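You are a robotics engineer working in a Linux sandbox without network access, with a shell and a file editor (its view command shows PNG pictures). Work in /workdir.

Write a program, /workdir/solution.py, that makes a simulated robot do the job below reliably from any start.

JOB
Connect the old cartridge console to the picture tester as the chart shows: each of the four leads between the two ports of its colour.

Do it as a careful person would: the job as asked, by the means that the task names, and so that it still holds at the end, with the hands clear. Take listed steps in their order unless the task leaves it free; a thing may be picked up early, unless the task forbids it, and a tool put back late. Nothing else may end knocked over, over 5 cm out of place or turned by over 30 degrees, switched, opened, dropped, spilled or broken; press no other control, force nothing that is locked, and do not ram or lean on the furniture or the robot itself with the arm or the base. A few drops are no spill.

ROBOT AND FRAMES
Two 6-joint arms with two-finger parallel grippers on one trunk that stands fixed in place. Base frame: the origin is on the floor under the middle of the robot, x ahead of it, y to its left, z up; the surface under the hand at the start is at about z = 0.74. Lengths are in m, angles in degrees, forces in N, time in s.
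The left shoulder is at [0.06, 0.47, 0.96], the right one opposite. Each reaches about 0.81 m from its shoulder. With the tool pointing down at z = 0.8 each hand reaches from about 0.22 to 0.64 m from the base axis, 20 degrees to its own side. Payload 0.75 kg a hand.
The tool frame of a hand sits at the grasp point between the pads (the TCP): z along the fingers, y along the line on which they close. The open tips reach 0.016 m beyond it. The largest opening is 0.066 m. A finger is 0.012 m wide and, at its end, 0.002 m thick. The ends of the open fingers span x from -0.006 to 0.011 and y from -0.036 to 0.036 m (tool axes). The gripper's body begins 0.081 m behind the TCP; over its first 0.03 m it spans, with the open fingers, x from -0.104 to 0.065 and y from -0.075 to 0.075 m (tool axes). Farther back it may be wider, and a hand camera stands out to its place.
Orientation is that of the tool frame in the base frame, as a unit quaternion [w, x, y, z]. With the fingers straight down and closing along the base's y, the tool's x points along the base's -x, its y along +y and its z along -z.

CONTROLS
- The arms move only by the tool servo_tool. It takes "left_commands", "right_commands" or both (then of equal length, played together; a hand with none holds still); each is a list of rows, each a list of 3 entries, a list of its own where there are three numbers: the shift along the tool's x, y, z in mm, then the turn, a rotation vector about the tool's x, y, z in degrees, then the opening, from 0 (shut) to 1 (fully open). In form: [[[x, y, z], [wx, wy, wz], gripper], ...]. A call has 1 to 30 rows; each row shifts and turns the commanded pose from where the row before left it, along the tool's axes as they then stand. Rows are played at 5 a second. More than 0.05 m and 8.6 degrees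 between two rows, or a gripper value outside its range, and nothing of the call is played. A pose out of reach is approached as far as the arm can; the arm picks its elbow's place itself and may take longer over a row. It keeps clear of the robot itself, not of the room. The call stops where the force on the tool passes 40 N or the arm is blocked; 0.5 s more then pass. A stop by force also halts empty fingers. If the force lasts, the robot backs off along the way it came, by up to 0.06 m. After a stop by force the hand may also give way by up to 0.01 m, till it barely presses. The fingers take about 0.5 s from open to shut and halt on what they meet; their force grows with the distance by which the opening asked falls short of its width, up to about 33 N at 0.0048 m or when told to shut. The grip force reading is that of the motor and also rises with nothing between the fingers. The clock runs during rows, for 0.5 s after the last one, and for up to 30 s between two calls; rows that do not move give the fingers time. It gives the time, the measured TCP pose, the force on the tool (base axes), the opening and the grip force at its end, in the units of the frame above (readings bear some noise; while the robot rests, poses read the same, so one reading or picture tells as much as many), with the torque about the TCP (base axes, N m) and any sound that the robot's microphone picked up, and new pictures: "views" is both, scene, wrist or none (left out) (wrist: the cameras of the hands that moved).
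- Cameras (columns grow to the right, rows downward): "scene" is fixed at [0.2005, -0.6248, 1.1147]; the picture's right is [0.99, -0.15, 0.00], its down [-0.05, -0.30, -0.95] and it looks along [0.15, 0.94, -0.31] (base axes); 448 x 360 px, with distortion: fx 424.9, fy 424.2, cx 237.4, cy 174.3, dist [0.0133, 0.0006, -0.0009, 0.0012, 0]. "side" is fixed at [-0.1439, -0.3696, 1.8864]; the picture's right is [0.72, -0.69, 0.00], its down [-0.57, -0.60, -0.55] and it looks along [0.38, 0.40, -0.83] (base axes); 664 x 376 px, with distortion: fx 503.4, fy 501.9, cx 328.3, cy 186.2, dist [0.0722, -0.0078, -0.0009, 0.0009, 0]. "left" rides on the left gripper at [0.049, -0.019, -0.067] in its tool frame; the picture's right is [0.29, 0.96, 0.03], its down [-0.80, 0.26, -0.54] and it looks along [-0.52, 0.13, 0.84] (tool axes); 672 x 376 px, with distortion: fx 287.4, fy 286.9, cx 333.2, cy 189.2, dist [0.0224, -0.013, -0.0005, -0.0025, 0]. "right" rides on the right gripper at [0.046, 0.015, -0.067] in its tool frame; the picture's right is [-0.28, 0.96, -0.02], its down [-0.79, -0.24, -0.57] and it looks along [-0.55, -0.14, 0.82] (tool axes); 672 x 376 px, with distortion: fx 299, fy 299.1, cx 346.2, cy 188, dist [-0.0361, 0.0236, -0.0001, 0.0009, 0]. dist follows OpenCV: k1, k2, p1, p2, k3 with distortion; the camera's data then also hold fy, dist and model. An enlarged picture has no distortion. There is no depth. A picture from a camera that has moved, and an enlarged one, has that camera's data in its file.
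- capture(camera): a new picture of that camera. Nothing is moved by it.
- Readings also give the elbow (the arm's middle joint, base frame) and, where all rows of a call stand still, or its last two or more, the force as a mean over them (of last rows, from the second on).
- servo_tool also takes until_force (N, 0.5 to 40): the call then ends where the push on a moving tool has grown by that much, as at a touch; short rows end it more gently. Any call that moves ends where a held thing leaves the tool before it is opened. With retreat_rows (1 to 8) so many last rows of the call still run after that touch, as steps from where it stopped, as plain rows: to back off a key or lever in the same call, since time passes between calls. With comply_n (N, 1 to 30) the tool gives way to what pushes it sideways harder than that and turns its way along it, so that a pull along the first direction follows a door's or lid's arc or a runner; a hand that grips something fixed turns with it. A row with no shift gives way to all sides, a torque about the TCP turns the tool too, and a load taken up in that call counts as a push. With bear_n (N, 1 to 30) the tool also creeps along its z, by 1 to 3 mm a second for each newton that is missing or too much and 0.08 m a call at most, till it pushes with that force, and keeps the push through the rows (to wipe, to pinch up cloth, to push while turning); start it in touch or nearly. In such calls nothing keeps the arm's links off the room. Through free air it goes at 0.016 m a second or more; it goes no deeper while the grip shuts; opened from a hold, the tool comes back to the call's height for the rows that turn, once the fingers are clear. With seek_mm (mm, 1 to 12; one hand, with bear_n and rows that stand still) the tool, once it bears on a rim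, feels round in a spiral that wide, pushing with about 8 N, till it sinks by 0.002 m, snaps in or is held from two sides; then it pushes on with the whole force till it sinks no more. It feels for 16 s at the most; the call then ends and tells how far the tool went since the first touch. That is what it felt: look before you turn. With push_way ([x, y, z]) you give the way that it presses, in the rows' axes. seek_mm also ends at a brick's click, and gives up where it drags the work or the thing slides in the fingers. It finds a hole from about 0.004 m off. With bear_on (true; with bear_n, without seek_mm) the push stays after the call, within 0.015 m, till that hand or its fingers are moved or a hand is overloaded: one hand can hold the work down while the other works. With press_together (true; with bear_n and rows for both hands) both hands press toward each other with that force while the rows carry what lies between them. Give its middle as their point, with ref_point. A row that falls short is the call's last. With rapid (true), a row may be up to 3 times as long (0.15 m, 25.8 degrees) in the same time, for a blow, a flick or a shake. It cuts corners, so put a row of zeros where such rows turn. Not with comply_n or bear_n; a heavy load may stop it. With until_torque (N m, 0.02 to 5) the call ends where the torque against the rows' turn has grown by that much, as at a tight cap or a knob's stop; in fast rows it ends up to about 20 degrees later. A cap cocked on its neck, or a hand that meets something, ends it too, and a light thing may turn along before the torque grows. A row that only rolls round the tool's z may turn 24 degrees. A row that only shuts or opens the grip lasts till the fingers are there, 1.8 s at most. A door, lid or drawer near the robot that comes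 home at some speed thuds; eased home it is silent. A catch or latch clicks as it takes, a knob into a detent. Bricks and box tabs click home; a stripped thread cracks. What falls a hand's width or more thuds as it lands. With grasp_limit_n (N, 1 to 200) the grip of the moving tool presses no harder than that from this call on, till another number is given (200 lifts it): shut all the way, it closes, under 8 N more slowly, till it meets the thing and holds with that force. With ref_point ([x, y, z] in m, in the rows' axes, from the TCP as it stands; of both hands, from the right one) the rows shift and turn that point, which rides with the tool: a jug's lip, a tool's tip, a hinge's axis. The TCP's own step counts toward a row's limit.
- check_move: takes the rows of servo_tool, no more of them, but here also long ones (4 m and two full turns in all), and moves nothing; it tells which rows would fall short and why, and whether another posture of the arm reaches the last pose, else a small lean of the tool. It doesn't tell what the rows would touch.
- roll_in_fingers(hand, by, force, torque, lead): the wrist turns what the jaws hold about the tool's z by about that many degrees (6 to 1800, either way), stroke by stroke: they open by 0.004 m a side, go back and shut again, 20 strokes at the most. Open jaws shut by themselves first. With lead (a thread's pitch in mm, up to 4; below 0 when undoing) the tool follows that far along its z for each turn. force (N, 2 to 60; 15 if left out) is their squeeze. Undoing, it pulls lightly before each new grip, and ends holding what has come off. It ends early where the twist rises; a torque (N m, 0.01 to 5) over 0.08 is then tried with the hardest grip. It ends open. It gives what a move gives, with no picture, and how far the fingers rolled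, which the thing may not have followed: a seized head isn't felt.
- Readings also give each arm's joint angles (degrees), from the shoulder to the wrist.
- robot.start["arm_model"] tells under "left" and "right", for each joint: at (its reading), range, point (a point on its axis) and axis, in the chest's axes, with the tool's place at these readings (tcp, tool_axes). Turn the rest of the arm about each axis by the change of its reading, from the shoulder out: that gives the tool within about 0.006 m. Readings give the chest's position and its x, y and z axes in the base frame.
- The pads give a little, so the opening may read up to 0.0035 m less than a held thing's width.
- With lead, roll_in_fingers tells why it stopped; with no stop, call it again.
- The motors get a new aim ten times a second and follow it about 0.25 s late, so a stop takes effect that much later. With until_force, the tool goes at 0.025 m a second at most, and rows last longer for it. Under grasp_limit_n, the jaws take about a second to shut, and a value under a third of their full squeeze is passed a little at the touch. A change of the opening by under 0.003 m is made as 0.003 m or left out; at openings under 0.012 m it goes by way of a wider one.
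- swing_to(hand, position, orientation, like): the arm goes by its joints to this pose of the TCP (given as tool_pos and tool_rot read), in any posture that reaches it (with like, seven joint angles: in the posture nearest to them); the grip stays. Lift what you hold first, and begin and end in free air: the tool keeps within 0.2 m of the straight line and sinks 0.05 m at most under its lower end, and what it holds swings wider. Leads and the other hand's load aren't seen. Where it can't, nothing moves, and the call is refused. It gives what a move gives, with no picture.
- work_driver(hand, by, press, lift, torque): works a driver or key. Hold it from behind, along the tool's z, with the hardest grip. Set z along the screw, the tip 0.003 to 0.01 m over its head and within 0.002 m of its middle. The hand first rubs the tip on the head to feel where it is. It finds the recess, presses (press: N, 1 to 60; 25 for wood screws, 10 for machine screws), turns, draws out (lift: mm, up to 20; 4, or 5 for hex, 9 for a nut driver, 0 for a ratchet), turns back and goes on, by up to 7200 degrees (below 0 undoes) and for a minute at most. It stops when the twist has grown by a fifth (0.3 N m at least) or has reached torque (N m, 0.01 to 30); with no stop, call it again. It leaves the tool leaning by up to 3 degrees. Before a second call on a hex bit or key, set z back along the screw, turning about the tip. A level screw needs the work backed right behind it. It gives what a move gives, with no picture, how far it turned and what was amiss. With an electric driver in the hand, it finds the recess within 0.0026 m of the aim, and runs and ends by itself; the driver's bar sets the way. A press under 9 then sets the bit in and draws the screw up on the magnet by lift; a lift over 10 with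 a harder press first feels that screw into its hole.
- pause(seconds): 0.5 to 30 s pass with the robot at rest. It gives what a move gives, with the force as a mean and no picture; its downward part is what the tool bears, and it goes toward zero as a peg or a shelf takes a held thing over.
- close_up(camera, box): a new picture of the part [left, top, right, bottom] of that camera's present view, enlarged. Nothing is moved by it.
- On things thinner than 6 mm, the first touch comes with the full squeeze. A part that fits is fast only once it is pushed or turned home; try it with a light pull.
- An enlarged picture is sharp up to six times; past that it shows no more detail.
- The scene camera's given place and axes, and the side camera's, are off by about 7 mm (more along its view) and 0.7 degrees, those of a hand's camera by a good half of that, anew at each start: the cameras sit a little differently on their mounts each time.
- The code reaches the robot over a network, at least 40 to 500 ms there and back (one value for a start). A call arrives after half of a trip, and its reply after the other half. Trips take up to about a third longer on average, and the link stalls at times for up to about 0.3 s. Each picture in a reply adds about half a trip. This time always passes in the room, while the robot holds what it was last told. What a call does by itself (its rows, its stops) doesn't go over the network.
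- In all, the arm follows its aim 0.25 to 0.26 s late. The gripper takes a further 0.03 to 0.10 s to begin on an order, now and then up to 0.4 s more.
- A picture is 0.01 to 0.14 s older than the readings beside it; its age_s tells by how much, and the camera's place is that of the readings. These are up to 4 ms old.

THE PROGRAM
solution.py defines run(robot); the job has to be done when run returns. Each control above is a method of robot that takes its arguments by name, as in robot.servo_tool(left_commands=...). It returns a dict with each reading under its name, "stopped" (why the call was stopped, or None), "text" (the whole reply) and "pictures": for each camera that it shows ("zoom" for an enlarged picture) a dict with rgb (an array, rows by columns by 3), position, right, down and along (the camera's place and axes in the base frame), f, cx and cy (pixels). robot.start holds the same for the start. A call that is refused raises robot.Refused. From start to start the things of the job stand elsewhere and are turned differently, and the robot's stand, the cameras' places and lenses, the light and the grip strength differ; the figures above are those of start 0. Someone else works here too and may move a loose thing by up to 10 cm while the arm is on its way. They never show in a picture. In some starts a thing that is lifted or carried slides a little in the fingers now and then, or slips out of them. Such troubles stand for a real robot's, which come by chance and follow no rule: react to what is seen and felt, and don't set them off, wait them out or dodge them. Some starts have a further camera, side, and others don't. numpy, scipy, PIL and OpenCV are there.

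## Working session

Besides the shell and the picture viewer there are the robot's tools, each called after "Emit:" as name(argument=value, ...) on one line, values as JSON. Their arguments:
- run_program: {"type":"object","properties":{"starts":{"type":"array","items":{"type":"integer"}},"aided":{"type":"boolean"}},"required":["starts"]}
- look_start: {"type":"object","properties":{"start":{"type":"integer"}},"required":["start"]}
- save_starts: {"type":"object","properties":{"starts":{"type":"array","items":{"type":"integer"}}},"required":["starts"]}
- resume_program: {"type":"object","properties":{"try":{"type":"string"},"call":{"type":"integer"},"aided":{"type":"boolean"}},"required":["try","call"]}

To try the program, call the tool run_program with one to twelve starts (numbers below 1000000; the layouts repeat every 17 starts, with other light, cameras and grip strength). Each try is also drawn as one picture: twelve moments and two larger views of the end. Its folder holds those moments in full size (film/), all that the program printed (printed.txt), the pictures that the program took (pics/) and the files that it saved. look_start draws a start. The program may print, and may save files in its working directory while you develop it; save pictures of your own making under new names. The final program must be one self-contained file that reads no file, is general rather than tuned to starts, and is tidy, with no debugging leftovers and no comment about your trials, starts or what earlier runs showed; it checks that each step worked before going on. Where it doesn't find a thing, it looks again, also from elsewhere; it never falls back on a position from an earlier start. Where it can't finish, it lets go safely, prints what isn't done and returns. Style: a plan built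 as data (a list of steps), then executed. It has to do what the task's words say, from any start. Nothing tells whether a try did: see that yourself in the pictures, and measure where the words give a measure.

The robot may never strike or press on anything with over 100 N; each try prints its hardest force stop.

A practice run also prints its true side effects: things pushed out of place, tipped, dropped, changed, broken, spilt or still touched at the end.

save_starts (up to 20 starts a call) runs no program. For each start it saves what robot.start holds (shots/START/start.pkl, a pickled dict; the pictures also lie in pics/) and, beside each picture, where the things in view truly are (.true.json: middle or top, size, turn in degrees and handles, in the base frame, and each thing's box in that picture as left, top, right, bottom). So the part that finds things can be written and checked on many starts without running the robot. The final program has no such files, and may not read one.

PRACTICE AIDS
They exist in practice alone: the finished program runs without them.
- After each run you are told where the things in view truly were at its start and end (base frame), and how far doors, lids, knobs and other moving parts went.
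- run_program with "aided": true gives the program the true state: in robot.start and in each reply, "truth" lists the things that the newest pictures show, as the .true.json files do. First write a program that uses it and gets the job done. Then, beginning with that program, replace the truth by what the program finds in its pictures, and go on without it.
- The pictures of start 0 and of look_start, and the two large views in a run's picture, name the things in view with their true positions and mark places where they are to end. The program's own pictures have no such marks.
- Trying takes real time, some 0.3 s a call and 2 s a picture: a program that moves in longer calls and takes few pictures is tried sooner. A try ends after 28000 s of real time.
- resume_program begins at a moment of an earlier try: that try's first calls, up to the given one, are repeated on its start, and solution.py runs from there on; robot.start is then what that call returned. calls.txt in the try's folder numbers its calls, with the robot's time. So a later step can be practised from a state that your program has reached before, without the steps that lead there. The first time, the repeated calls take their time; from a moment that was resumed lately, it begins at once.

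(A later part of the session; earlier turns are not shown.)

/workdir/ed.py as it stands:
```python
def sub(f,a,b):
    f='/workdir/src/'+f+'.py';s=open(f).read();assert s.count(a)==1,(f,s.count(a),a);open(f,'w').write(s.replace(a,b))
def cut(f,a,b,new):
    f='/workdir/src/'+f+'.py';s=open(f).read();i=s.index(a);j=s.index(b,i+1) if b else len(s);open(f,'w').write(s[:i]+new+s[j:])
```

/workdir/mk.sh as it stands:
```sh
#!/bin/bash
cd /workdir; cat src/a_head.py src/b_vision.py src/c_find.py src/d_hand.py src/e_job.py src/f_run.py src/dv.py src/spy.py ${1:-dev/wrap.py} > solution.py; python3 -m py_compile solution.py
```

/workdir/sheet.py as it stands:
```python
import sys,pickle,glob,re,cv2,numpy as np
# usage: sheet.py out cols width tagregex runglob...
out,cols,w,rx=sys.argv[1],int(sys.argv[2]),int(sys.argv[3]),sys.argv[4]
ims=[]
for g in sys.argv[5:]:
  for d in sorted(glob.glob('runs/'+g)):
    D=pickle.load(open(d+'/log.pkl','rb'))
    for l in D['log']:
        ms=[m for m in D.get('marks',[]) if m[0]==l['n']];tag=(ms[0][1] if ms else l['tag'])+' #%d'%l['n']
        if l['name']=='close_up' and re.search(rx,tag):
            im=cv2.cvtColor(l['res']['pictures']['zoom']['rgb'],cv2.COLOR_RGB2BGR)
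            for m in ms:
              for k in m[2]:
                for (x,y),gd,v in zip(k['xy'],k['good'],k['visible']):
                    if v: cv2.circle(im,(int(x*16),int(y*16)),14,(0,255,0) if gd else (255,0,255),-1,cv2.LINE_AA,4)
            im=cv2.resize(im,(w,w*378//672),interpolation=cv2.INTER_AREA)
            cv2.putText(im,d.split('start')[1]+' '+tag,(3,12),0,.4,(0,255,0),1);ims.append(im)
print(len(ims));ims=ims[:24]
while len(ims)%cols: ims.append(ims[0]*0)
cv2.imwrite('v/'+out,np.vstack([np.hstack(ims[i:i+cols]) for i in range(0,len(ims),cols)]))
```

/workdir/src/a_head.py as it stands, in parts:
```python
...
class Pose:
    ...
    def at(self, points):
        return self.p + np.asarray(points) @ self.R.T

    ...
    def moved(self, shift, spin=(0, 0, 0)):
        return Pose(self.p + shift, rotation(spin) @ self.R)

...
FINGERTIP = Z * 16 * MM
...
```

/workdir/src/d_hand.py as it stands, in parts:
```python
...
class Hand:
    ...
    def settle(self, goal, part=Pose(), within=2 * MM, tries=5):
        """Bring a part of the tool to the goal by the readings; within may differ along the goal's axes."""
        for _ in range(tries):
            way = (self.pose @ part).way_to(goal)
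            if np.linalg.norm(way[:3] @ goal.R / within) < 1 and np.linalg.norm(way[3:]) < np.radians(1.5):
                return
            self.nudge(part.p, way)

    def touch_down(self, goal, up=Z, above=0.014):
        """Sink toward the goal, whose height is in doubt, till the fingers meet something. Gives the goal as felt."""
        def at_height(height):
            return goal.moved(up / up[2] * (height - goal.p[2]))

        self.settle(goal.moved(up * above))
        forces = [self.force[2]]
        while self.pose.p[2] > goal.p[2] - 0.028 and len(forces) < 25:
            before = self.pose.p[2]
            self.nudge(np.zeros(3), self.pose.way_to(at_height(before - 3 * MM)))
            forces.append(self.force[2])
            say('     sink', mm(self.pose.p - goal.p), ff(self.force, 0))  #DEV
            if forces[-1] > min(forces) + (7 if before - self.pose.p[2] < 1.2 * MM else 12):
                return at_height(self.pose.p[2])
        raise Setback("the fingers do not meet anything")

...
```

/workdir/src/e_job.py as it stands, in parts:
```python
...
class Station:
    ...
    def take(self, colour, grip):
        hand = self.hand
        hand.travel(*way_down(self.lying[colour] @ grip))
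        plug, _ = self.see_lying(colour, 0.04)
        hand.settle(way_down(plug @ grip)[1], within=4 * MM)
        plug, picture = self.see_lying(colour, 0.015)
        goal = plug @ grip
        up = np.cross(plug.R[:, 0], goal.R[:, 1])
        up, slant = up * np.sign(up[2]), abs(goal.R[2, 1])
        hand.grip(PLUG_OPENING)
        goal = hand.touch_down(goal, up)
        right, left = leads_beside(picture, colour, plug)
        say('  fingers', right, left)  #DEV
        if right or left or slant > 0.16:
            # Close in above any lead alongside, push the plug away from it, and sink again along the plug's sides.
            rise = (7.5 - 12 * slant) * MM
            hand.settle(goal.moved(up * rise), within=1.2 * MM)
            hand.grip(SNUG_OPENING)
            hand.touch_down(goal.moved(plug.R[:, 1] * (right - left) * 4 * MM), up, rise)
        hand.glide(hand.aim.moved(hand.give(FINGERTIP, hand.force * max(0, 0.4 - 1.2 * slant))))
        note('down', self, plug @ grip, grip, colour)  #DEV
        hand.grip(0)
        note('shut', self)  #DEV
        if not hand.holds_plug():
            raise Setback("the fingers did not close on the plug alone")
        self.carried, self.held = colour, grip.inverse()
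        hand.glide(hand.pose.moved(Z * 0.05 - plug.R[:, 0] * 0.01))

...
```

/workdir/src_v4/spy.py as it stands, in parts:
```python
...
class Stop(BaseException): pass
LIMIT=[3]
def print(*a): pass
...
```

```bash
cd /workdir && for d in runs/050_*; do echo "## $d"; grep -vE 'explore|panel|survey' $d/out.txt | cut -c1-130 | grep -vE 'lying'; done | head -190
```

```text
## runs/050_start11
== tester white yellow
     sink [-1.0 -0.7 11.6] [-0 1 1]
     sink [-0.5 -1.2 8.3] [-2 -1 2]
     sink [0.4 -0.7 5.4] [-1 -2 1]
     sink [-0.6 0.5 1.5] [-2 -2 2]
     sink [0.0 0.9 -0.3] [-2 -1 3]
     sink [0.5 0.6 -0.4] [-4 -3 17]
  fingers 0 1
     sink [1.0 0.8 8.1] [-1 -2 4]
     sink [-0.4 3.1 5.6] [0 0 2]
     sink [-1.3 -1.0 1.1] [1 0 2]
     sink [-1.1 -1.2 -0.3] [-6 -6 9]
     sink [-0.2 -1.0 -0.2] [-9 -11 19]
  #50 down err[0.5 -3.7 -0.6] F[-6 -7 14] toolz[-15 -0]  room28
  #51 shut 0.0097
  #55 held [16.1 0.2 8.1] tilt -15.0 yaw 0.3 39 0.98 tip[-99.0 -53.9 83.8] ang[-44.1 1.0] F[-0 1 -4] f930
  other [[0.39, 0.299, 0.745], [0.368, -0.254, 0.745]]
     sink [0.8 0.2 10.3] [0 1 2]
     sink [-0.2 0.4 6.7] [1 -0 2]
     sink [-0.6 -0.2 3.6] [-3 -2 2]
     sink [-0.5 -0.1 0.2] [-3 -1 2]
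     sink [0.8 0.9 -1.5] [-2 -2 4]
     sink [1.3 0.9 -1.6] [-1 -2 16]
## runs/050_start14
== tester yellow red
     sink [0.5 -0.5 11.3] [1 0 2]
     sink [-0.5 -1.0 8.3] [0 -0 2]
     sink [-0.0 -1.1 7.0] [-6 -7 12]
     sink [-0.1 -0.9 6.5] [-9 -11 22]
  fingers 1 1
     sink [-0.0 -0.6 5.3] [1 0 2]
     sink [-0.0 0.7 2.2] [-2 -2 2]
     sink [1.0 0.7 0.0] [-2 -1 2]
     sink [1.6 0.8 -1.0] [-0 1 12]
  #50 down err[-0.1 0.7 5.8] F[-2 -0 2] toolz[-15 -0]  room49
  #51 shut 0.0094
  #55 held [16.9 -0.2 10.9] tilt -18.5 yaw 0.5 54 0.96 tip[-79.6 -160.0 96.0] ang[-56.9 6.1] F[0 1 -2] f947
  other [[0.293, 0.279, 0.739], [0.354, -0.277, 0.739]]
     sink [-0.0 1.0 10.5] [-1 -1 2]
     sink [0.6 -0.3 7.6] [0 -0 0]
     sink [-0.4 -0.7 4.6] [-5 -4 3]
     sink [-0.2 -0.8 3.7] [-6 -7 11]
## runs/050_start2
== console black red
     sink [-0.3 2.0 9.1] [2 -4 -1]
     sink [1.9 -2.1 11.9] [-2 3 0]
     sink [-0.6 -0.6 10.2] [-1 2 2]
     sink [0.8 -2.6 8.1] [-3 3 2]
     sink [-0.8 1.6 3.3] [2 -1 0]
     sink [-0.3 -0.5 2.1] [-2 4 1]
     sink [0.4 -1.5 -0.5] [-0 -0 1]
     sink [-0.5 1.3 -6.2] [-2 3 2]
     sink [-0.4 -0.5 -7.7] [-1 2 2]
     sink [1.7 -0.1 -9.7] [-3 2 2]
     sink [0.5 1.2 -13.2] [0 -1 2]
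     sink [-1.0 -1.0 -17.0] [-3 5 0]
     sink [-1.3 -2.0 -18.4] [-1 2 2]
     sink [0.6 1.2 -20.6] [-1 0 1]
     sink [0.6 0.7 -24.4] [-0 1 4]
     sink [0.7 0.7 -24.5] [-4 8 7]
  fingers 1 0
     sink [0.3 -0.1 6.3] [2 -3 -0]
     sink [0.3 -0.9 5.1] [3 -2 1]
     sink [0.3 -0.8 3.8] [2 -4 2]
     sink [0.6 -0.8 3.6] [2 -2 2]
     sink [0.8 -0.9 3.3] [-1 2 6]
  #60 down err[-1.0 3.2 -21.4] F[0 1 4] toolz[35 -0]  room59
  #61 shut 0.005
  SETBACK the fingers did not close on the plug alone
== tester white yellow
     sink [-0.9 0.3 12.7] [1 0 1]
     sink [-2.1 0.2 8.4] [1 0 2]
     sink [-1.7 -0.3 5.8] [-4 -2 3]
     sink [-1.4 -0.2 4.9] [-7 -2 13]
  fingers 1 0
     sink [-0.8 0.8 2.7] [-2 -2 1]
     sink [0.8 -0.2 -0.1] [-3 -2 3]
     sink [1.2 -0.1 -0.6] [-4 -3 11]
  #95 down err[-0.2 4.5 4.3] F[-3 0 9] toolz[35 7]  room14
  #96 shut 0.0096
  #100 held [13.7 -0.1 27.2] tilt 35.8 yaw 0.3 64 1.0 tip[-72.0 -246.7 97.7] ang[-56.3 3.4] F[1 -0 -2] f1043
  other [[0.41, 0.13, 0.744], [0.3, -0.425, 0.744]]
     sink [-1.0 -1.2 11.4] [1 0 2]
     sink [0.4 -0.4 7.5] [-1 -1 2]
     sink [0.9 0.0 4.7] [-1 -1 2]
     sink [-1.5 0.4 1.2] [-1 -2 1]
     sink [-0.9 0.6 0.8] [-7 -3 12]
== console yellow white
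     sink [-1.5 -0.1 12.2] [0 -3 0]
     sink [-1.8 0.4 11.5] [-1 3 2]
     sink [-0.2 -0.2 10.7] [-3 3 2]
     sink [-0.7 -1.5 8.9] [0 0 2]
     sink [-0.9 -1.3 7.6] [-2 2 4]
     sink [-0.7 -1.4 7.4] [-5 2 10]
  fingers 1 0
     sink [-0.2 -2.8 8.0] [-3 4 1]
     sink [0.9 0.9 5.3] [1 -2 2]
     sink [1.5 0.3 2.2] [-2 4 1]
     sink [-0.3 -0.3 -0.5] [3 -2 6]
     sink [-0.2 -0.4 -0.5] [-3 5 7]
  #145 down err[-0.4 5.1 6.8] F[-2 3 7] toolz[35 -7]  room18
  #146 shut 0.0096
  #150 held [12.3 0.5 28.1] tilt 36.6 yaw -0.1 62 1.0 tip[-109.8 84.0 75.6] ang[56.8 1.3] F[1 -1 -2] f985
  other [[0.436, 0.181, 0.744], [0.304, -0.36, 0.745]]
     sink [-1.1 1.4 9.3] [1 -3 -0]
     sink [0.6 -1.2 9.9] [-2 3 -0]
     sink [0.8 -1.6 10.4] [-2 4 2]
     sink [-0.8 -0.1 6.6] [1 -2 1]
     sink [0.2 -1.4 3.7] [-2 4 1]
     sink [-0.6 -0.4 1.9] [1 -2 9]
     sink [-0.3 -0.4 2.0] [-5 6 7]
## runs/050_start25
== console red black
     sink [-0.9 1.1 10.9] [-0 -1 1]
     sink [1.6 -0.8 8.1] [-2 4 5]
     sink [1.8 -0.6 8.1] [-2 -1 15]
  fingers 1 0
     sink [1.6 -0.2 6.7] [0 2 6]
     sink [3.3 -0.2 5.2] [5 1 9]
     sink [-4.1 -0.3 -0.1] [3 -3 8]
     sink [-3.0 -1.0 -0.4] [-8 0 22]
  #44 down err[-1.2 7.0 7.7] F[-5 -1 16] toolz[35 -0]  room67
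  #45 shut 0.0096
  #49 held [11.1 1.3 27.8] tilt 33.4 yaw 1.2 55 1.0 tip[-209.9 170.0 92.7] ang[57.1 1.0] F[0 -1 -2] f1084
  other [[0.321, 0.425, 0.74], [0.321, -0.142, 0.74]]
     sink [0.1 0.6 11.7] [0 -0 1]
     sink [-0.9 0.3 7.7] [0 1 2]
     sink [0.5 -0.4 5.1] [-1 -0 2]
     sink [0.2 -0.2 2.3] [-3 2 5]
     sink [0.6 -0.5 1.6] [-5 2 14]
## runs/050_start4
== console yellow black
     sink [0.0 0.6 11.7] [2 -2 -2]
     sink [1.3 -0.9 10.4] [0 -1 1]
     sink [-0.7 -0.4 7.3] [-1 1 0]
     sink [0.1 -0.2 5.2] [-2 2 1]
     sink [0.4 -0.9 1.9] [-2 2 1]
     sink [0.4 -1.1 1.6] [2 -1 4]
     sink [0.3 -1.1 1.4] [-0 -2 10]
  fingers 0 1
     sink [-1.8 0.3 4.4] [-2 2 1]
     sink [0.2 0.4 1.8] [-3 2 2]
     sink [1.1 0.1 -0.3] [-4 3 6]
     sink [1.4 -0.1 -0.4] [-2 1 12]
  #48 down err[-0.1 -5.3 1.0] F[-0 -0 12] toolz[35 -0]  room35
  #49 shut 0.0099
  #53 held [15.0 -0.2 24.7] tilt 36.7 yaw -0.4 65 1.0 tip[-114.9 57.2 87.4] ang[57.3 1.4] F[-0 -1 -3] f851
  other [[0.349, 0.361, 0.743], [0.351, -0.196, 0.743]]
     sink [1.4 -1.8 14.7] [-1 3 2]
     sink [-0.1 0.1 10.9] [-0 -1 1]
     sink [-0.4 -0.2 7.8] [-2 3 1]
     sink [-0.1 -0.5 5.7] [-2 2 2]
     sink [0.4 -1.0 3.7] [0 -1 3]
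     sink [0.6 -1.5 2.7] [-2 0 8]
== tester black yellow
     sink [-0.1 0.7 11.2] [0 2 -0]
     sink [-0.1 0.4 10.2] [1 1 0]
     sink [0.8 0.5 8.8] [-3 -3 1]
     sink [0.1 1.0 5.2] [-1 -1 1]
     sink [-0.1 -0.3 2.6] [-2 -2 0]
     sink [0.2 -0.2 -0.4] [-2 -3 2]
     sink [0.1 0.3 -3.6] [0 0 1]
     sink [0.4 -0.0 -7.6] [-1 -3 1]
     sink [0.8 0.7 -8.8] [-2 -1 1]
     sink [-0.4 -0.6 -12.0] [0 0 2]
     sink [-1.2 -0.5 -14.9] [-2 -3 1]
     sink [-0.1 -0.0 -16.2] [-5 -4 4]
     sink [0.2 0.1 -16.4] [-6 -8 12]
  fingers 1 0
     sink [-0.3 1.7 5.5] [-5 -3 6]
     sink [-0.6 1.1 3.1] [0 3 4]
     sink [1.0 -0.5 0.6] [-3 -2 3]
     sink [1.3 -0.6 0.1] [-2 -3 10]
  #111 down err[0.5 5.3 -16.3] F[-0 0 9] toolz[35 -0]  room35
  #112 shut 0.0099
  #116 held [20.7 0.8 28.2] tilt 37.6 yaw 0.2 65 1.0 tip[-137.2 -14.2 85.4] ang[-55.2 3.1] F[-0 0 -3] f1051
  other [[0.336, 0.238, 0.743], [0.339, -0.319, 0.743]]
     sink [-0.6 -0.6 9.4] [2 2 0]
     sink [1.8 2.3 9.9] [-3 -4 1]
     sink [-0.4 0.1 7.5] [-0 -0 1]
     sink [-0.5 -0.7 5.1] [-2 -4 1]
     sink [0.4 0.5 2.3] [-2 -4 2]
     sink [0.1 0.1 -0.3] [0 1 1]
     sink [0.7 -0.7 -2.9] [1 1 2]
     sink [-0.9 -0.8 -6.7] [-1 -2 2]
     sink [-0.6 0.1 -9.0] [-2 -4 1]
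     sink [-0.1 0.4 -12.0] [-1 -2 2]
     sink [0.3 0.5 -13.1] [-4 -1 7]
```

```bash
cd /workdir && cat t20.py; grep -E 'survey|lying' runs/050_start2/out.txt runs/050_start4/out.txt; python3 sheet.py a.png 3 560 'black (lying|survey)' '050_start2' '050_start4'
```

```text
import glob,re,sys
for g in sys.argv[1:]:
  for d in sorted(glob.glob(f'runs/{g}*')):
    z=[];tag='';print(d)
    for l in open(d+'/out.txt'):
        if l.startswith('=='): tag=l.split()[1][0]+l.split()[2][:3]
        m=re.search(r' (survey|lying) \w+ \[\S+ \S+ (\d+)\]',l)
        if m: z.append(m.group(2))
        m=re.search(r' panel \[\S+ \S+ (\d+)\]',l)
        if m and 'exp' in tag: print('  ',tag,'panel->',int(m.group(1))-29)
        if ' down ' in l: print('  ',tag,z[-3:],l.split('down')[1].strip(),end=' ')
        if ' shut ' in l: print(l.split()[-1])
runs/050_start2/out.txt:  #24 survey black [346 138 747] 86 [(52, 0.84), (36, 0.66)]
runs/050_start2/out.txt:  #27 lying black [348 136 764] 88 [(44, 0.85), (33, 0.63)]
runs/050_start2/out.txt:  #29 lying black [349 135 768] 88 [(41, 0.81), (20, 0.62)]
runs/050_start2/out.txt:  #72 survey white [308 -353 734] -103 [(58, 0.96), (33, 0.81)]
runs/050_start2/out.txt:  #75 lying white [307 -366 732] -104 [(61, 0.94), (46, 0.78)]
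runs/050_start2/out.txt:  #78 lying white [309 -367 736] -105 [(62, 0.94), (47, 0.78)]
runs/050_start2/out.txt:  #119 survey yellow [402 133 739] 78 [(64, 0.99), (36, 0.72)]
runs/050_start2/out.txt:  #122 lying yellow [408 141 734] 79 [(65, 1.0), (37, 0.74)]
runs/050_start2/out.txt:  #125 lying yellow [409 141 737] 79 [(63, 0.99), (29, 0.74)]
runs/050_start4/out.txt:  #23 survey yellow [337 238 743] 94 [(65, 0.94), (36, 0.75)]
runs/050_start4/out.txt:  #26 lying yellow [341 248 735] 95 [(65, 0.95), (38, 0.75)]
runs/050_start4/out.txt:  #29 lying yellow [345 249 737] 95 [(63, 0.96), (38, 0.74)]
runs/050_start4/out.txt:  #76 survey black [345 -194 755] -95 [(50, 0.86), (43, 0.71)]
runs/050_start4/out.txt:  #79 lying black [342 -193 755] -93 [(47, 0.86), (36, 0.71)]
runs/050_start4/out.txt:  #82 lying black [341 -195 753] -94 [(44, 0.86), (31, 0.73)]
6
```

View /workdir/v/a.png

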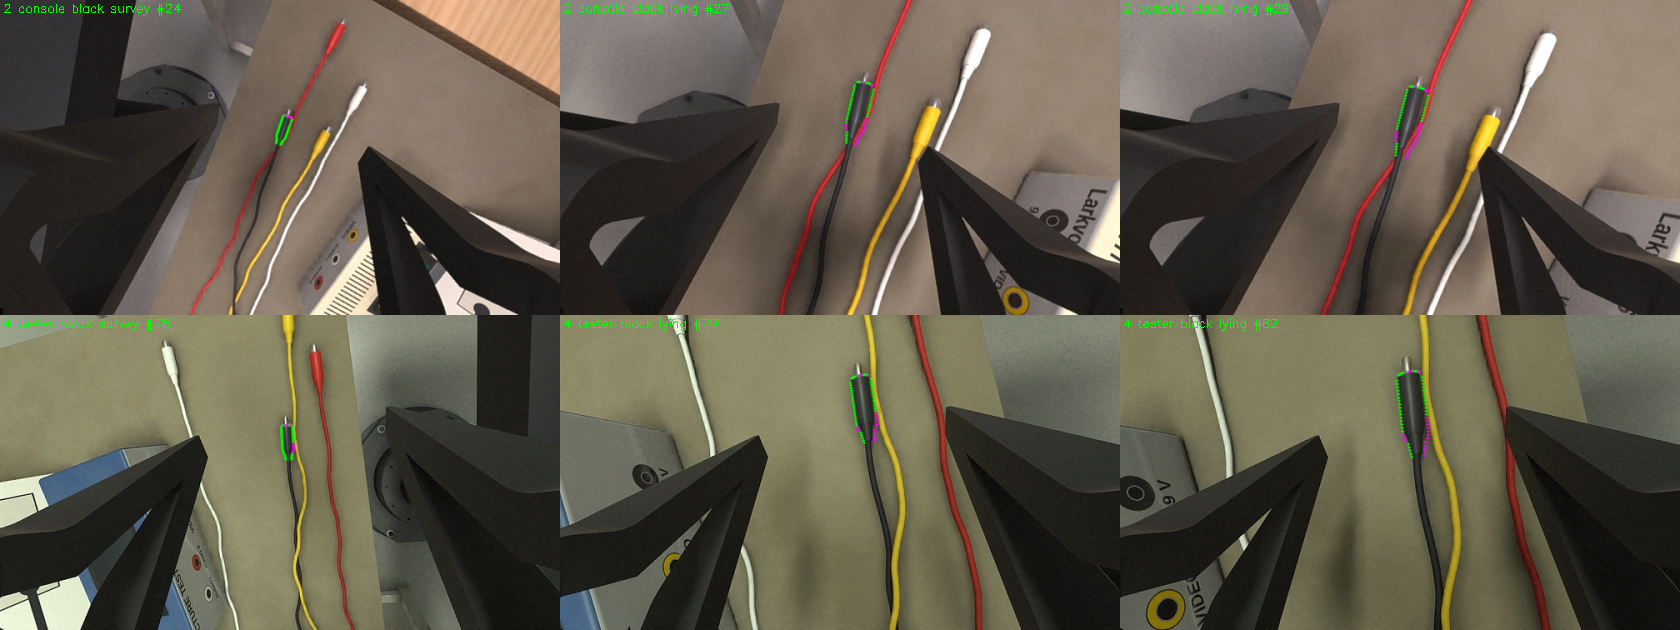

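```bash
cd /workdir && python3 t20.py 045 046 048 050 | grep -E 'err' | sed -E 's/F\[.*toolz/ /' | awk '{c=substr($1,2); print c, $0}' | sort | cut -c1-90
```

```text
bla    cbla ['736', '734', '735'] err[-0.3 -0.5 -0.5]  [35 -0]  room26 0.0097
bla    cbla ['747', '764', '768'] err[-1.0 3.2 -21.4]  [35 -0]  room59 0.005
bla    cbla ['751', '747', '746'] err[0.0 0.1 -0.8]  [0 -0]  room47 0.0096
bla    cbla ['751', '749', '748'] err[0.0 -0.4 -1.5]  [35 -0]  room20 0.0104
bla    cbla ['752', '751', '751'] err[0.9 0.0 1.9]  [35 -0]  room52 0.0096
bla    tbla ['739', '731', '731'] err[0.0 0.4 1.1]  [35 -0]  room41 0.0099
bla    tbla ['749', '745', '745'] err[-0.5 0.2 0.9]  [0 -0]  room34 0.0096
bla    tbla ['749', '749', '749'] err[-2.1 0.3 -1.0]  [35 -0]  room36 0.0096
bla    tbla ['751', '741', '742'] err[-0.0 -0.1 4.6]  [35 -0]  room31 0.0093
bla    tbla ['755', '755', '753'] err[0.5 5.3 -16.3]  [35 -0]  room35 0.0099
red    cred ['737', '732', '736'] err[-1.2 7.0 7.7]  [35 -0]  room67 0.0096
red    cred ['739', '733', '737'] err[0.6 -0.4 7.5]  [35 -0]  room67 0.0096
red    cred ['745', '743', '744'] err[-0.6 -1.1 1.7]  [35 -0]  room20 0.0096
red    cred ['749', '747', '748'] err[0.1 -0.1 4.5]  [35 -0]  room35 0.0096
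red    tred ['732', '726', '728'] err[-0.1 -2.1 6.3]  [35 11]  room25 0.0102
red    tred ['743', '737', '741'] err[0.2 0.5 5.4]  [35 -0]  room19 0.0093
red    tred ['744', '743', '746'] err[0.4 5.4 9.2]  [0 -24]  room24 0.0099
red    tred ['745', '743', '745'] err[-0.3 -0.2 2.7]  [35 -0]  room20 0.0096
whi    cwhi ['731', '733', '737'] err[0.8 -0.1 6.3]  [35 -0]  room22 0.0093
whi    cwhi ['733', '735', '737'] err[0.1 -0.1 2.4]  [0 -16]  room17 0.0103
whi    cwhi ['735', '734', '736'] err[0.2 -0.4 -2.3]  [35 -0]  room20 0.0097
whi    cwhi ['746', '744', '745'] err[0.8 -0.4 0.3]  [0 -0]  room24 0.01
whi    cwhi ['747', '747', '748'] err[0.1 0.0 -1.5]  [35 -0]  room23 0.01
whi    cwhi ['751', '750', '752'] err[0.1 -0.6 4.5]  [-30 -7]  room21 0.0096
whi    cwhi ['759', '753', '749'] err[-0.1 -0.8 3.8]  [35 -0]  room31 0.01
whi    twhi ['734', '732', '736'] err[-0.2 4.5 4.3]  [35 7]  room14 0.0096
whi    twhi ['734', '737', '740'] err[1.1 -1.6 7.3]  [35 7]  room22 0.0093
whi    twhi ['735', '741', '745'] err[-0.4 -2.0 6.6]  [0 16]  room31 0.0096
whi    twhi ['738', '743', '743'] err[-0.9 1.1 -1.1]  [-15 -0]  room34 0.0096
whi    twhi ['738', '747', '750'] err[0.5 -3.7 -0.6]  [-15 -0]  room28 0.0097
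whi    twhi ['740', '734', '734'] err[0.3 1.2 0.2]  [35 7]  room22 0.0102
whi    twhi ['740', '747', '750'] err[-0.7 1.4 3.9]  [15 8]  room25 0.0096
whi    twhi ['740', '748', '750'] err[-0.7 0.7 6.0]  [0 16]  room28 0.01
whi    twhi ['740', '748', '751'] err[-0.7 -0.4 5.4]  [0 16]  room29 0.01
whi    twhi ['741', '747', '750'] err[-0.5 -0.2 4.2]  [15 8]  room26 0.0096
whi    twhi ['741', '747', '750'] err[0.2 0.2 3.8]  [15 8]  room25 0.0096
whi    twhi ['741', '748', '750'] err[-0.3 -1.4 6.5]  [0 16]  room28 0.01
whi    twhi ['741', '748', '751'] err[-1.2 -1.4 5.8]  [0 16]  room29 0.0096
whi    twhi ['741', '748', '751'] err[-1.2 0.7 5.5]  [0 16]  room30 0.0096
whi    twhi ['745', '744', '746'] err[-0.8 -0.3 1.9]  [35 -0]  room50 0.0096
whi    twhi ['745', '747', '750'] err[-1.1 -0.6 5.8]  [0 16]  room30 0.01
whi    twhi ['746', '744', '746'] err[0.5 0.4 1.4]  [35 -0]  room45 0.0096
whi    twhi ['747', '741', '743'] err[-0.2 -1.2 6.3]  [0 16]  room18 0.0104
whi    twhi ['747', '743', '746'] err[0.3 0.8 1.9]  [35 -0]  room47 0.0096
yel    cyel ['736', '731', '733'] err[0.2 -0.2 1.1]  [35 -0]  room23 0.0101
yel    cyel ['739', '734', '737'] err[-0.4 5.1 6.8]  [35 -7]  room18 0.0096
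yel    cyel ['740', '732', '734'] err[0.5 0.6 9.9]  [35 -7]  room19 0.0093
yel    cyel ['743', '735', '737'] err[-0.1 -5.3 1.0]  [35 -0]  room35 0.0099
yel    cyel ['748', '743', '745'] err[-0.5 0.4 3.7]  [35 -7]  room17 0.0096
yel    cyel ['748', '747', '749'] err[0.1 -1.3 2.7]  [0 -0]  room21 0.0096
yel    cyel ['749', '747', '750'] err[0.8 0.2 2.1]  [0 -0]  room25 0.0096
yel    cyel ['750', '747', '749'] err[0.5 1.1 3.9]  [35 -7]  room23 0.0096
yel    tyel ['731', '735', '737'] err[-0.1 0.7 5.8]  [-15 -0]  room49 0.0094
yel    tyel ['737', '741', '742'] err[1.0 0.1 1.5]  [-15 8]  room23 0.0099
yel    tyel ['738', '730', '732'] err[-0.4 0.4 1.0]  [35 -0]  room27 0.0099
yel    tyel ['743', '736', '741'] err[-0.9 1.2 6.9]  [35 7]  room30 0.0099
yel    tyel ['744', '741', '744'] err[0.2 -0.2 4.7]  [0 -0]  room25 0.0093
yel    tyel ['744', '742', '744'] err[0.9 0.2 3.9]  [0 8]  room24 0.01
yel    tyel ['746', '744', '746'] err[-1.1 0.5 3.3]  [35 7]  room21 0.0096
```

```bash
cd /workdir && cat > /tmp/e.py <<'EOF'
from ed import *
cut('d_hand','    def touch_down(','        self.settle(goal.moved(up * above))','''    def touch_down(self, goal, up=Z, above=0.014, sight=None):
        """Sink to the goal, and on along the line of sight, till the fingers meet something. Gives the goal as felt."""
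        def at_height(height):
            way = up if sight is None or height > goal.p[2] else sight
            return goal.moved(way / way[2] * (height - goal.p[2]))

''')
sub('e_job','goal = hand.touch_down(goal, up)','goal = hand.touch_down(goal, up, sight=goal.at(FINGERTIP) - picture.camera.p)')
sub('spy','LIMIT=[3]','LIMIT=[4]')
EOF
PYTHONPATH=/workdir python3 /tmp/e.py && ./mk.sh
```

```text
(no output)
```

Emit:
run_program(starts=[18,19,22,23,24,25,26,28], aided=true)

```text
start 18: the program ran to its end; ended at 1098 s after 892 calls; force stops 0; side effects: none; picture: runs/051_start18/film.png
truly, at the start (base frame, m): red lead middle [0.337, 0.176, 0.748]; red plug middle [0.361, 0.457, 0.75], turned -6.0 degrees; red plug middle [0.308, -0.104, 0.75], turned -5.0 degrees; black lead middle [0.334, 0.035, 0.748]; black plug middle [0.38, 0.313, 0.75], turned -19.0 degrees; black plug middle [0.307, -0.247, 0.75], turned -5.0 degrees; yellow lead middle [0.406, 0.172, 0.747]; yellow plug middle [0.426, 0.455, 0.75], turned -4.0 degrees; yellow plug middle [0.387, -0.111, 0.75], turned -4.0 degrees; white lead middle [0.454, 0.149, 0.747]; white plug middle [0.485, 0.431, 0.75], turned -6.0 degrees; white plug middle [0.423, -0.133, 0.75], turned -6.0 degrees; old cartridge console middle [0.546, 0.247, 0.791], turned -87.0 degrees; picture tester middle [0.535, -0.07, 0.786], turned -89.0 degrees; wiring chart middle [0.728, 0.09, 0.888], turned -92.0 degrees
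truly, at the end (base frame, m): red lead middle [0.379, 0.122, 0.755]; red plug middle [0.475, 0.181, 0.78], turned -89.0 degrees; red plug middle [0.464, -0.045, 0.781], turned 88.0 degrees; black lead middle [0.394, 0.085, 0.756]; black plug middle [0.473, 0.318, 0.78], turned -78.0 degrees; black plug middle [0.469, -0.146, 0.781], turned 84.0 degrees; yellow lead middle [0.405, 0.126, 0.761]; yellow plug middle [0.473, 0.259, 0.78], turned -90.0 degrees; yellow plug middle [0.466, -0.089, 0.78], turned 95.0 degrees; white lead middle [0.374, 0.126, 0.759]; white plug middle [0.474, 0.219, 0.78], turned -86.0 degrees; white plug middle [0.462, -0.005, 0.779], turned 54.0 degrees; old cartridge console middle [0.541, 0.249, 0.791], turned -89.0 degrees
truly, parts that move: light switch rocker turns from -7 (shut) to 7 (open) degrees: 7 at the start, 7 to 7 on the way, 7 at the end

start 19: the program ran to its end; ended at 980 s after 669 calls; force stops 0; side effects: none; picture: runs/051_start19/film.png
truly, at the start (base frame, m): red lead middle [0.332, -0.021, 0.741]; red plug middle [0.387, 0.256, 0.744], turned -11.0 degrees; red plug middle [0.277, -0.299, 0.744], turned -11.0 degrees; black lead middle [0.357, -0.147, 0.742]; black plug middle [0.358, 0.135, 0.745], turned -7.0 degrees; black plug middle [0.352, -0.428, 0.744], turned -1.0 degrees; yellow lead middle [0.354, -0.147, 0.741]; yellow plug middle [0.41, 0.13, 0.744], turned -11.0 degrees; yellow plug middle [0.3, -0.425, 0.744], turned -11.0 degrees; white lead middle [0.388, -0.083, 0.743]; white plug middle [0.438, 0.196, 0.744], turned -12.0 degrees; white plug middle [0.324, -0.357, 0.744], turned 170.0 degrees; picture tester middle [0.498, -0.245, 0.78], turned -111.0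 degrees; old cartridge console middle [0.523, 0.002, 0.784], turned -108.0 degrees
truly, at the end (base frame, m): red lead middle [0.332, -0.021, 0.742]; red plug middle [0.387, 0.256, 0.744], turned -11.0 degrees; red plug middle [0.277, -0.299, 0.744], turned -11.0 degrees; black lead middle [0.38, -0.119, 0.746]; black plug middle [0.482, 0.092, 0.774], turned -107.0 degrees; black plug middle [0.354, -0.398, 0.744], turned -2.0 degrees; yellow lead middle [0.356, -0.138, 0.744]; yellow plug middle [0.462, 0.04, 0.774], turned -115.0 degrees; yellow plug middle [0.303, -0.41, 0.744], turned -12.0 degrees; white lead middle [0.381, -0.076, 0.754]; white plug middle [0.448, 0.002, 0.775], turned -113.0 degrees; white plug middle [0.325, -0.326, 0.745], turned 167.0 degrees; old cartridge console middle [0.521, 0.006, 0.784], turned -109.0 degrees; picture tester middle [0.498, -0.245, 0.78], turned -111.0 degrees; wiring chart middle [0.713, -0.116, 0.868], turned -95.0 degrees

start 22: the program ran to its end; ended at 850 s after 684 calls; force stops 0; side effects: none; picture: runs/051_start22/film.png
truly, at the start (base frame, m): red lead middle [0.254, -0.014, 0.739]; red plug middle [0.246, 0.269, 0.743], turned 2.0 degrees; red plug middle [0.262, -0.298, 0.743], turned 2.0 degrees; black lead middle [0.316, -0.087, 0.739]; black plug middle [0.289, 0.196, 0.743], turned 5.0 degrees; black plug middle [0.343, -0.37, 0.743], turned 5.0 degrees; yellow lead middle [0.332, 0.034, 0.739]; yellow plug middle [0.318, 0.317, 0.743], turned 3.0 degrees; yellow plug middle [0.348, -0.25, 0.743], turned 3.0 degrees; white lead middle [0.398, 0.033, 0.739]; white plug middle [0.393, 0.316, 0.743], turned 1.0 degrees; white plug middle [0.402, -0.251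, 0.743], turned 1.0 degrees; old cartridge console middle [0.477, 0.118, 0.783], turned -96.0 degrees; picture tester middle [0.495, -0.138, 0.779], turned -90.0 degrees; wiring chart middle [0.667, -0.025, 0.861], turned -89.0 degrees
truly, at the end (base frame, m): red lead middle [0.311, -0.028, 0.75]; red plug middle [0.398, 0.062, 0.773], turned -100.0 degrees; red plug middle [0.426, -0.109, 0.772], turned 91.0 degrees; black lead middle [0.336, -0.024, 0.748]; black plug middle [0.415, 0.198, 0.772], turned -93.0 degrees; black plug middle [0.427, -0.212, 0.773], turned 84.0 degrees; yellow lead middle [0.337, 0.034, 0.752]; yellow plug middle [0.407, 0.14, 0.773], turned -101.0 degrees; yellow plug middle [0.426, -0.155, 0.773], turned -86.0 degrees; white lead middle [0.334, 0.047, 0.751]; white plug middle [0.402, 0.101, 0.772], turned -95.0 degrees; white plug middle [0.425, -0.071, 0.772], turned -82.0 degrees

start 23: the program ran to its end; ended at 1006 s after 816 calls; force stops 1, the hardest at 40 N; side effects: none; picture: runs/051_start23/film.png
truly, at the start (base frame, m): red lead middle [0.294, 0.101, 0.749]; red plug middle [0.267, 0.383, 0.752], turned 5.0 degrees; red plug middle [0.32, -0.181, 0.752], turned 5.0 degrees; black lead middle [0.333, 0.031, 0.749]; black plug middle [0.316, 0.315, 0.752], turned 4.0 degrees; black plug middle [0.351, -0.252, 0.752], turned 3.0 degrees; yellow lead middle [0.381, 0.124, 0.749]; yellow plug middle [0.356, 0.406, 0.752], turned 5.0 degrees; yellow plug middle [0.406, -0.158, 0.752], turned 5.0 degrees; white lead middle [0.415, 0.121, 0.749]; white plug middle [0.389, 0.403, 0.752], turned 5.0 degrees; white plug middle [0.44, -0.161, 0.752], turned 5.0 degrees; old cartridge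 console middle [0.492, 0.295, 0.791], turned -85.0 degrees; picture tester middle [0.536, -0.012, 0.787], turned -84.0 degrees; wiring chart middle [0.72, 0.134, 0.883], turned -86.0 degrees
truly, at the end (base frame, m): red lead middle [0.311, 0.099, 0.754]; red plug middle [0.318, -0.164, 0.752], turned 5.0 degrees; black lead middle [0.355, 0.123, 0.753]; black plug middle [0.349, -0.159, 0.752], turned 3.0 degrees; yellow lead middle [0.366, 0.123, 0.757]; yellow plug middle [0.424, 0.304, 0.781], turned 92.0 degrees; yellow plug middle [0.468, -0.034, 0.782], turned 88.0 degrees; white lead middle [0.371, 0.113, 0.758]; white plug middle [0.426, 0.265, 0.781], turned -84.0 degrees; white plug middle [0.461, 0.047, 0.781], turned 101.0 degrees; picture tester middle [0.536, -0.013, 0.787], turned -83.0 degrees; old cartridge console middle [0.49, 0.297, 0.791], turned -86.0 degrees; wiring chart middle [0.72, 0.134, 0.883], turned -86.0 degrees

start 24: the program ran to its end; ended at 1105 s after 809 calls; force stops 0; side effects: none; picture: runs/051_start24/film.png
truly, at the start (base frame, m): red lead middle [0.271, 0.061, 0.74]; red plug middle [0.259, 0.344, 0.743], turned 2.0 degrees; red plug middle [0.283, -0.221, 0.743], turned 2.0 degrees; black lead middle [0.37, -0.059, 0.74]; black plug middle [0.317, 0.218, 0.743], turned 11.0 degrees; black plug middle [0.422, -0.336, 0.743], turned 7.0 degrees; yellow lead middle [0.411, 0.067, 0.743]; yellow plug middle [0.444, 0.345, 0.743], turned 173.0 degrees; yellow plug middle [0.363, -0.209, 0.743], turned -9.0 degrees; white lead middle [0.401, 0.005, 0.74]; white plug middle [0.368, 0.285, 0.743], turned 8.0 degrees; white plug middle [0.444, -0.274, 0.743], turned 8.0 degrees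; old cartridge console middle [0.51, 0.162, 0.783], turned -87.0 degrees; picture tester middle [0.498, -0.113, 0.778], turned -87.0 degrees
truly, at the end (base frame, m): red lead middle [0.313, 0.039, 0.75]; red plug middle [0.441, 0.112, 0.772], turned -94.0 degrees; red plug middle [0.429, -0.093, 0.773], turned 88.0 degrees; black lead middle [0.386, 0.001, 0.749]; black plug middle [0.446, 0.243, 0.772], turned -86.0 degrees; black plug middle [0.44, -0.19, 0.773], turned 85.0 degrees; yellow lead middle [0.38, 0.073, 0.753]; yellow plug middle [0.444, 0.187, 0.772], turned 85.0 degrees; yellow plug middle [0.434, -0.136, 0.772], turned 93.0 degrees; white lead middle [0.374, -0.027, 0.753]; white plug middle [0.442, 0.149, 0.772], turned -89.0 degrees; white plug middle [0.426, -0.055, 0.772], turned 97.0 degrees; old cartridge console middle [0.509, 0.175, 0.783], turned -91.0 degrees

start 25: the program ran to its end; ended at 1356 s after 993 calls; force stops 0; side effects: av left tester plug is still touched; picture: runs/051_start25/film.png
truly, at the start (base frame, m): red lead middle [0.294, 0.077, 0.737]; red plug middle [0.31, 0.359, 0.74], turned -3.0 degrees; red plug middle [0.277, -0.206, 0.74], turned -3.0 degrees; black lead middle [0.321, 0.141, 0.737]; black plug middle [0.321, 0.425, 0.74], turned 0.0 degrees; black plug middle [0.321, -0.142, 0.74], turned 0.0 degrees; yellow lead middle [0.396, 0.175, 0.737]; yellow plug middle [0.431, 0.456, 0.74], turned -7.0 degrees; yellow plug middle [0.36, -0.105, 0.74], turned -7.0 degrees; white lead middle [0.404, 0.079, 0.738]; white plug middle [0.398, 0.361, 0.74], turned 1.0 degrees; white plug middle [0.408, -0.204, 0.74], turned 1.0 degrees; old cartridge console middle [0.518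, 0.225, 0.778], turned -101.0 degrees; picture tester middle [0.514, -0.037, 0.774], turned -99.0 degrees
truly, at the end (base frame, m): red lead middle [0.321, 0.082, 0.748]; red plug middle [0.434, 0.181, 0.768], turned -92.0 degrees; red plug middle [0.453, 0.0, 0.768], turned -113.0 degrees; black lead middle [0.354, 0.121, 0.744]; black plug middle [0.464, 0.309, 0.768], turned 46.0 degrees; black plug middle [0.441, -0.095, 0.768], turned 85.0 degrees; yellow lead middle [0.384, 0.103, 0.747]; yellow plug middle [0.45, 0.254, 0.768], turned -98.0 degrees; yellow plug middle [0.448, -0.042, 0.768], turned -97.0 degrees; white lead middle [0.372, 0.056, 0.751]; white plug middle [0.442, 0.217, 0.768], turned -95.0 degrees; white plug middle [0.438, 0.044, 0.77], turned 77.0 degrees; picture tester middle [0.514, -0.038, 0.774], turned -98.0 degrees; old cartridge console middle [0.511, 0.229, 0.778], turned -103.0 degrees; wiring chart middle [0.712, 0.101, 0.866], turned -91.0 degrees; carton leaflet middle [0.584, 0.123, 0.521], turned 1.0 degrees

start 26: the program ran to its end; ended at 976 s after 777 calls; force stops 0; side effects: none; picture: runs/051_start26/film.png
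truly, at the start (base frame, m): red lead middle [0.222, -0.048, 0.733]; red plug middle [0.254, 0.234, 0.736], turned -6.0 degrees; red plug middle [0.19, -0.33, 0.736], turned -7.0 degrees; black lead middle [0.275, -0.036, 0.733]; black plug middle [0.302, 0.247, 0.736], turned -5.0 degrees; black plug middle [0.248, -0.319, 0.736], turned -6.0 degrees; yellow lead middle [0.307, -0.032, 0.733]; yellow plug middle [0.334, 0.25, 0.736], turned -5.0 degrees; yellow plug middle [0.282, -0.315, 0.736], turned -5.0 degrees; white lead middle [0.368, -0.094, 0.733]; white plug middle [0.386, 0.189, 0.736], turned -4.0 degrees; white plug middle [0.351, -0.377, 0.736], turned -4.0 degrees; old cartridge console middle [0.467, 0.111, 0.777], turned -95.0 degrees; picture tester middle [0.434, -0.165, 0.773], turned -95.0 degrees; wiring chart middle [0.643, -0.063, 0.867], turned -95.0 degrees
truly, at the end (base frame, m): red lead middle [0.257, -0.058, 0.742]; red plug middle [0.387, 0.058, 0.767], turned -103.0 degrees; red plug middle [0.201, -0.309, 0.736], turned -7.0 degrees; black lead middle [0.293, -0.016, 0.742]; black plug middle [0.408, 0.195, 0.766], turned -92.0 degrees; black plug middle [0.244, -0.286, 0.736], turned -164.0 degrees; yellow lead middle [0.301, -0.019, 0.741]; yellow plug middle [0.399, 0.136, 0.766], turned -96.0 degrees; yellow plug middle [0.364, -0.172, 0.766], turned -94.0 degrees; white lead middle [0.311, -0.053, 0.75]; white plug middle [0.394, 0.097, 0.766], turned 80.0 degrees; white plug middle [0.373, -0.087, 0.768], turned -86.0 degrees; picture tester middle [0.434, -0.164, 0.773], turned -96.0 degrees

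start 28: the program ran to its end; ended at 859 s after 545 calls; force stops 0; side effects: av left tester plug is still touched; picture: runs/051_start28/film.png
truly, at the start (base frame, m): red lead middle [0.311, 0.029, 0.742]; red plug middle [0.307, 0.312, 0.745], turned 1.0 degrees; red plug middle [0.316, -0.255, 0.745], turned 0.0 degrees; black lead middle [0.339, 0.117, 0.743]; black plug middle [0.367, 0.4, 0.745], turned -5.0 degrees; black plug middle [0.278, -0.155, 0.746], turned -38.0 degrees; yellow lead middle [0.397, 0.026, 0.744]; yellow plug middle [0.39, 0.3, 0.745], turned 20.0 degrees; yellow plug middle [0.368, -0.254, 0.745], turned 176.0 degrees; white lead middle [0.426, 0.146, 0.742]; white plug middle [0.466, 0.426, 0.745], turned -8.0 degrees; white plug middle [0.367, -0.13, 0.745], turned -18.0 degrees; picture tester middle [0.507, -0.096, 0.781], turned -67.0 degrees; old cartridge console middle [0.518, 0.175, 0.786], turned -95.0 degrees; wiring chart middle [0.713, 0.091, 0.881], turned -96.0 degrees
truly, at the end (base frame, m): red lead middle [0.32, 0.019, 0.747]; red plug middle [0.438, 0.128, 0.774], turned -97.0 degrees; red plug middle [0.316, -0.244, 0.745], turned 2.0 degrees; black lead middle [0.338, 0.123, 0.748]; black plug middle [0.46, 0.261, 0.774], turned -90.0 degrees; black plug middle [0.276, -0.137, 0.745], turned 163.0 degrees; yellow lead middle [0.363, 0.028, 0.748]; yellow plug middle [0.452, 0.204, 0.774], turned -102.0 degrees; yellow plug middle [0.369, -0.244, 0.745], turned 176.0 degrees; white lead middle [0.371, 0.107, 0.753]; white plug middle [0.444, 0.166, 0.775], turned -101.0 degrees; white plug middle [0.399, -0.065, 0.775], turned 111.0 degrees; picture tester middle [0.507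, -0.096, 0.781], turned -67.0 degrees; old cartridge console middle [0.516, 0.181, 0.786], turned -100.0 degrees; wiring chart middle [0.713, 0.091, 0.881], turned -96.0 degrees; video board leaflet middle [0.561, -0.155, 0.518], turned -5.0 degrees
```

```bash
cd /workdir && python3 rep.py 051
```

```text
##### 051_start18
 cbla p2 | cwhi aside T44 p3 | cyel aside T41 p5 | cred p7 | twhi aside T31 nopanel #462 !! the port is not where it was | twhi nopanel #525 !! the port is not where it was | twhi st13 p3 | tyel aside st12 p3 | tred p4 | tbla p5 | tins 4 | cins 4 | snaps 8 t=1088 END cpu 256 
##### 051_start19
 cyel #236 !! the plug does not snap in st33 p23x4 | cyel T42 p9 | cbla p6 | cwhi aside #576 ("the arm can'", 'short by 0.018') #576 !! the left arm cannot get there nopanel nopanel nopanel nopanel nopanel p10 | cwhi w0.0053 #642 !! the fingers did not close on the plug alone nopanel | cwhi #669 !! the plug is not where it was | snaps 2 t=955 END cpu 193 
##### 051_start22
 cbla p2 | cwhi aside T46 st16 p4x2 | cred aside st13 p4 | cyel p3 | twhi st23 p5 | tyel p2 | tred p3 | tbla p4 | tins 4 | cins 4 | snaps 8 t=840 END cpu 185 
##### 051_start23
 cbla p4 | cwhi aside T41 p3 | cyel #207 None stopped in row 1 (left hand): the force on the tool passed its  #207 !! stopped in row 1 (left hand): the force on the tool passed its limit at 40 N (the readings are fr | cyel aside p4 | cred #464 !! the plug does not snap in st35 p12x4 | cred p6 | twhi aside nopanel #628 !! the port is not where it was | twhi st24 p4 | tyel #815 ('the arm woul', 'short by 0.008') #816 ('joint 5 at i', 'short by 0.019') #816 !! the right arm cannot get there st16 p5 | snaps 5 t=910 END cpu 210 
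##### 051_start24
 cbla T32 st16 p5x2 | cwhi T31 p8 | cyel aside st11 p4 | cred T31 st16 p6x2 | tyel w0.0 #396 !! the fingers did not close on the plug alone | tyel aside p2 | twhi aside st12 p3 | tred st14 p2 | tbla aside p7 | tins 4 | cins 4 | snaps 8 t=1093 END cpu 217 
##### 051_start25
 cwhi p3 | cred p3 | cyel p4 | cbla p2 | tyel aside aside st24 p13x2 | tbla p4 | twhi aside nopanel #595 !! the port is not where it was | twhi aside nopanel #708 !! the port is not where it was | twhi aside aside nopanel #828 !! the port is not where it was | tred st16 p8 | tins 3 | cins 4 | twhi nopanel #993 !! the port is not where it was | snaps 7 t=1297 END cpu 293 
##### 051_start26
 cwhi aside p5 | cyel p6 | cbla p2 | cred aside st11 p4 | tyel #396 ('the arm woul', 'short by 0.004') p4 | tbla #460 ('the arm woul', 'short by 0.004') #461 ('the arm woul', 'short by 0.013') #461 !! the right arm cannot get there | tbla #519 ('the arm woul', 'short by 0.007') #520 ('the arm woul', 'short by 0.014') #520 !! the right arm cannot get there | tbla aside #609 ('the arm woul', 'short by 0.006') #610 ('the arm woul', 'short by 0.023') #610 !! the right arm cannot get there | twhi aside st23 p5x2 | tred #777 ('the arm woul', 'short by 0.021') #777 !! the right arm cannot get there | snaps 6 t=966 END cpu 183 
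##### 051_start28
 cyel aside p4 | cred st31 p7x3 | cbla #287 ('the arm woul', 'short by 0.003') #288 ('the arm woul', 'short by 0.01') #289 ('the arm woul', 'short by 0.02') #289 !! the left arm cannot get there #290 ('the arm woul', 'short by 0.022') #293 ("the arm can'", 'short by 0.005') p3 | cbla w0.0066 #352 !! the fingers did not close on the plug alone | cbla #379 !! no black plug is to be seen | cwhi p4 | twhi aside nopanel #545 !! the port is not where it was | snaps 3 t=736 END cpu 173 
```

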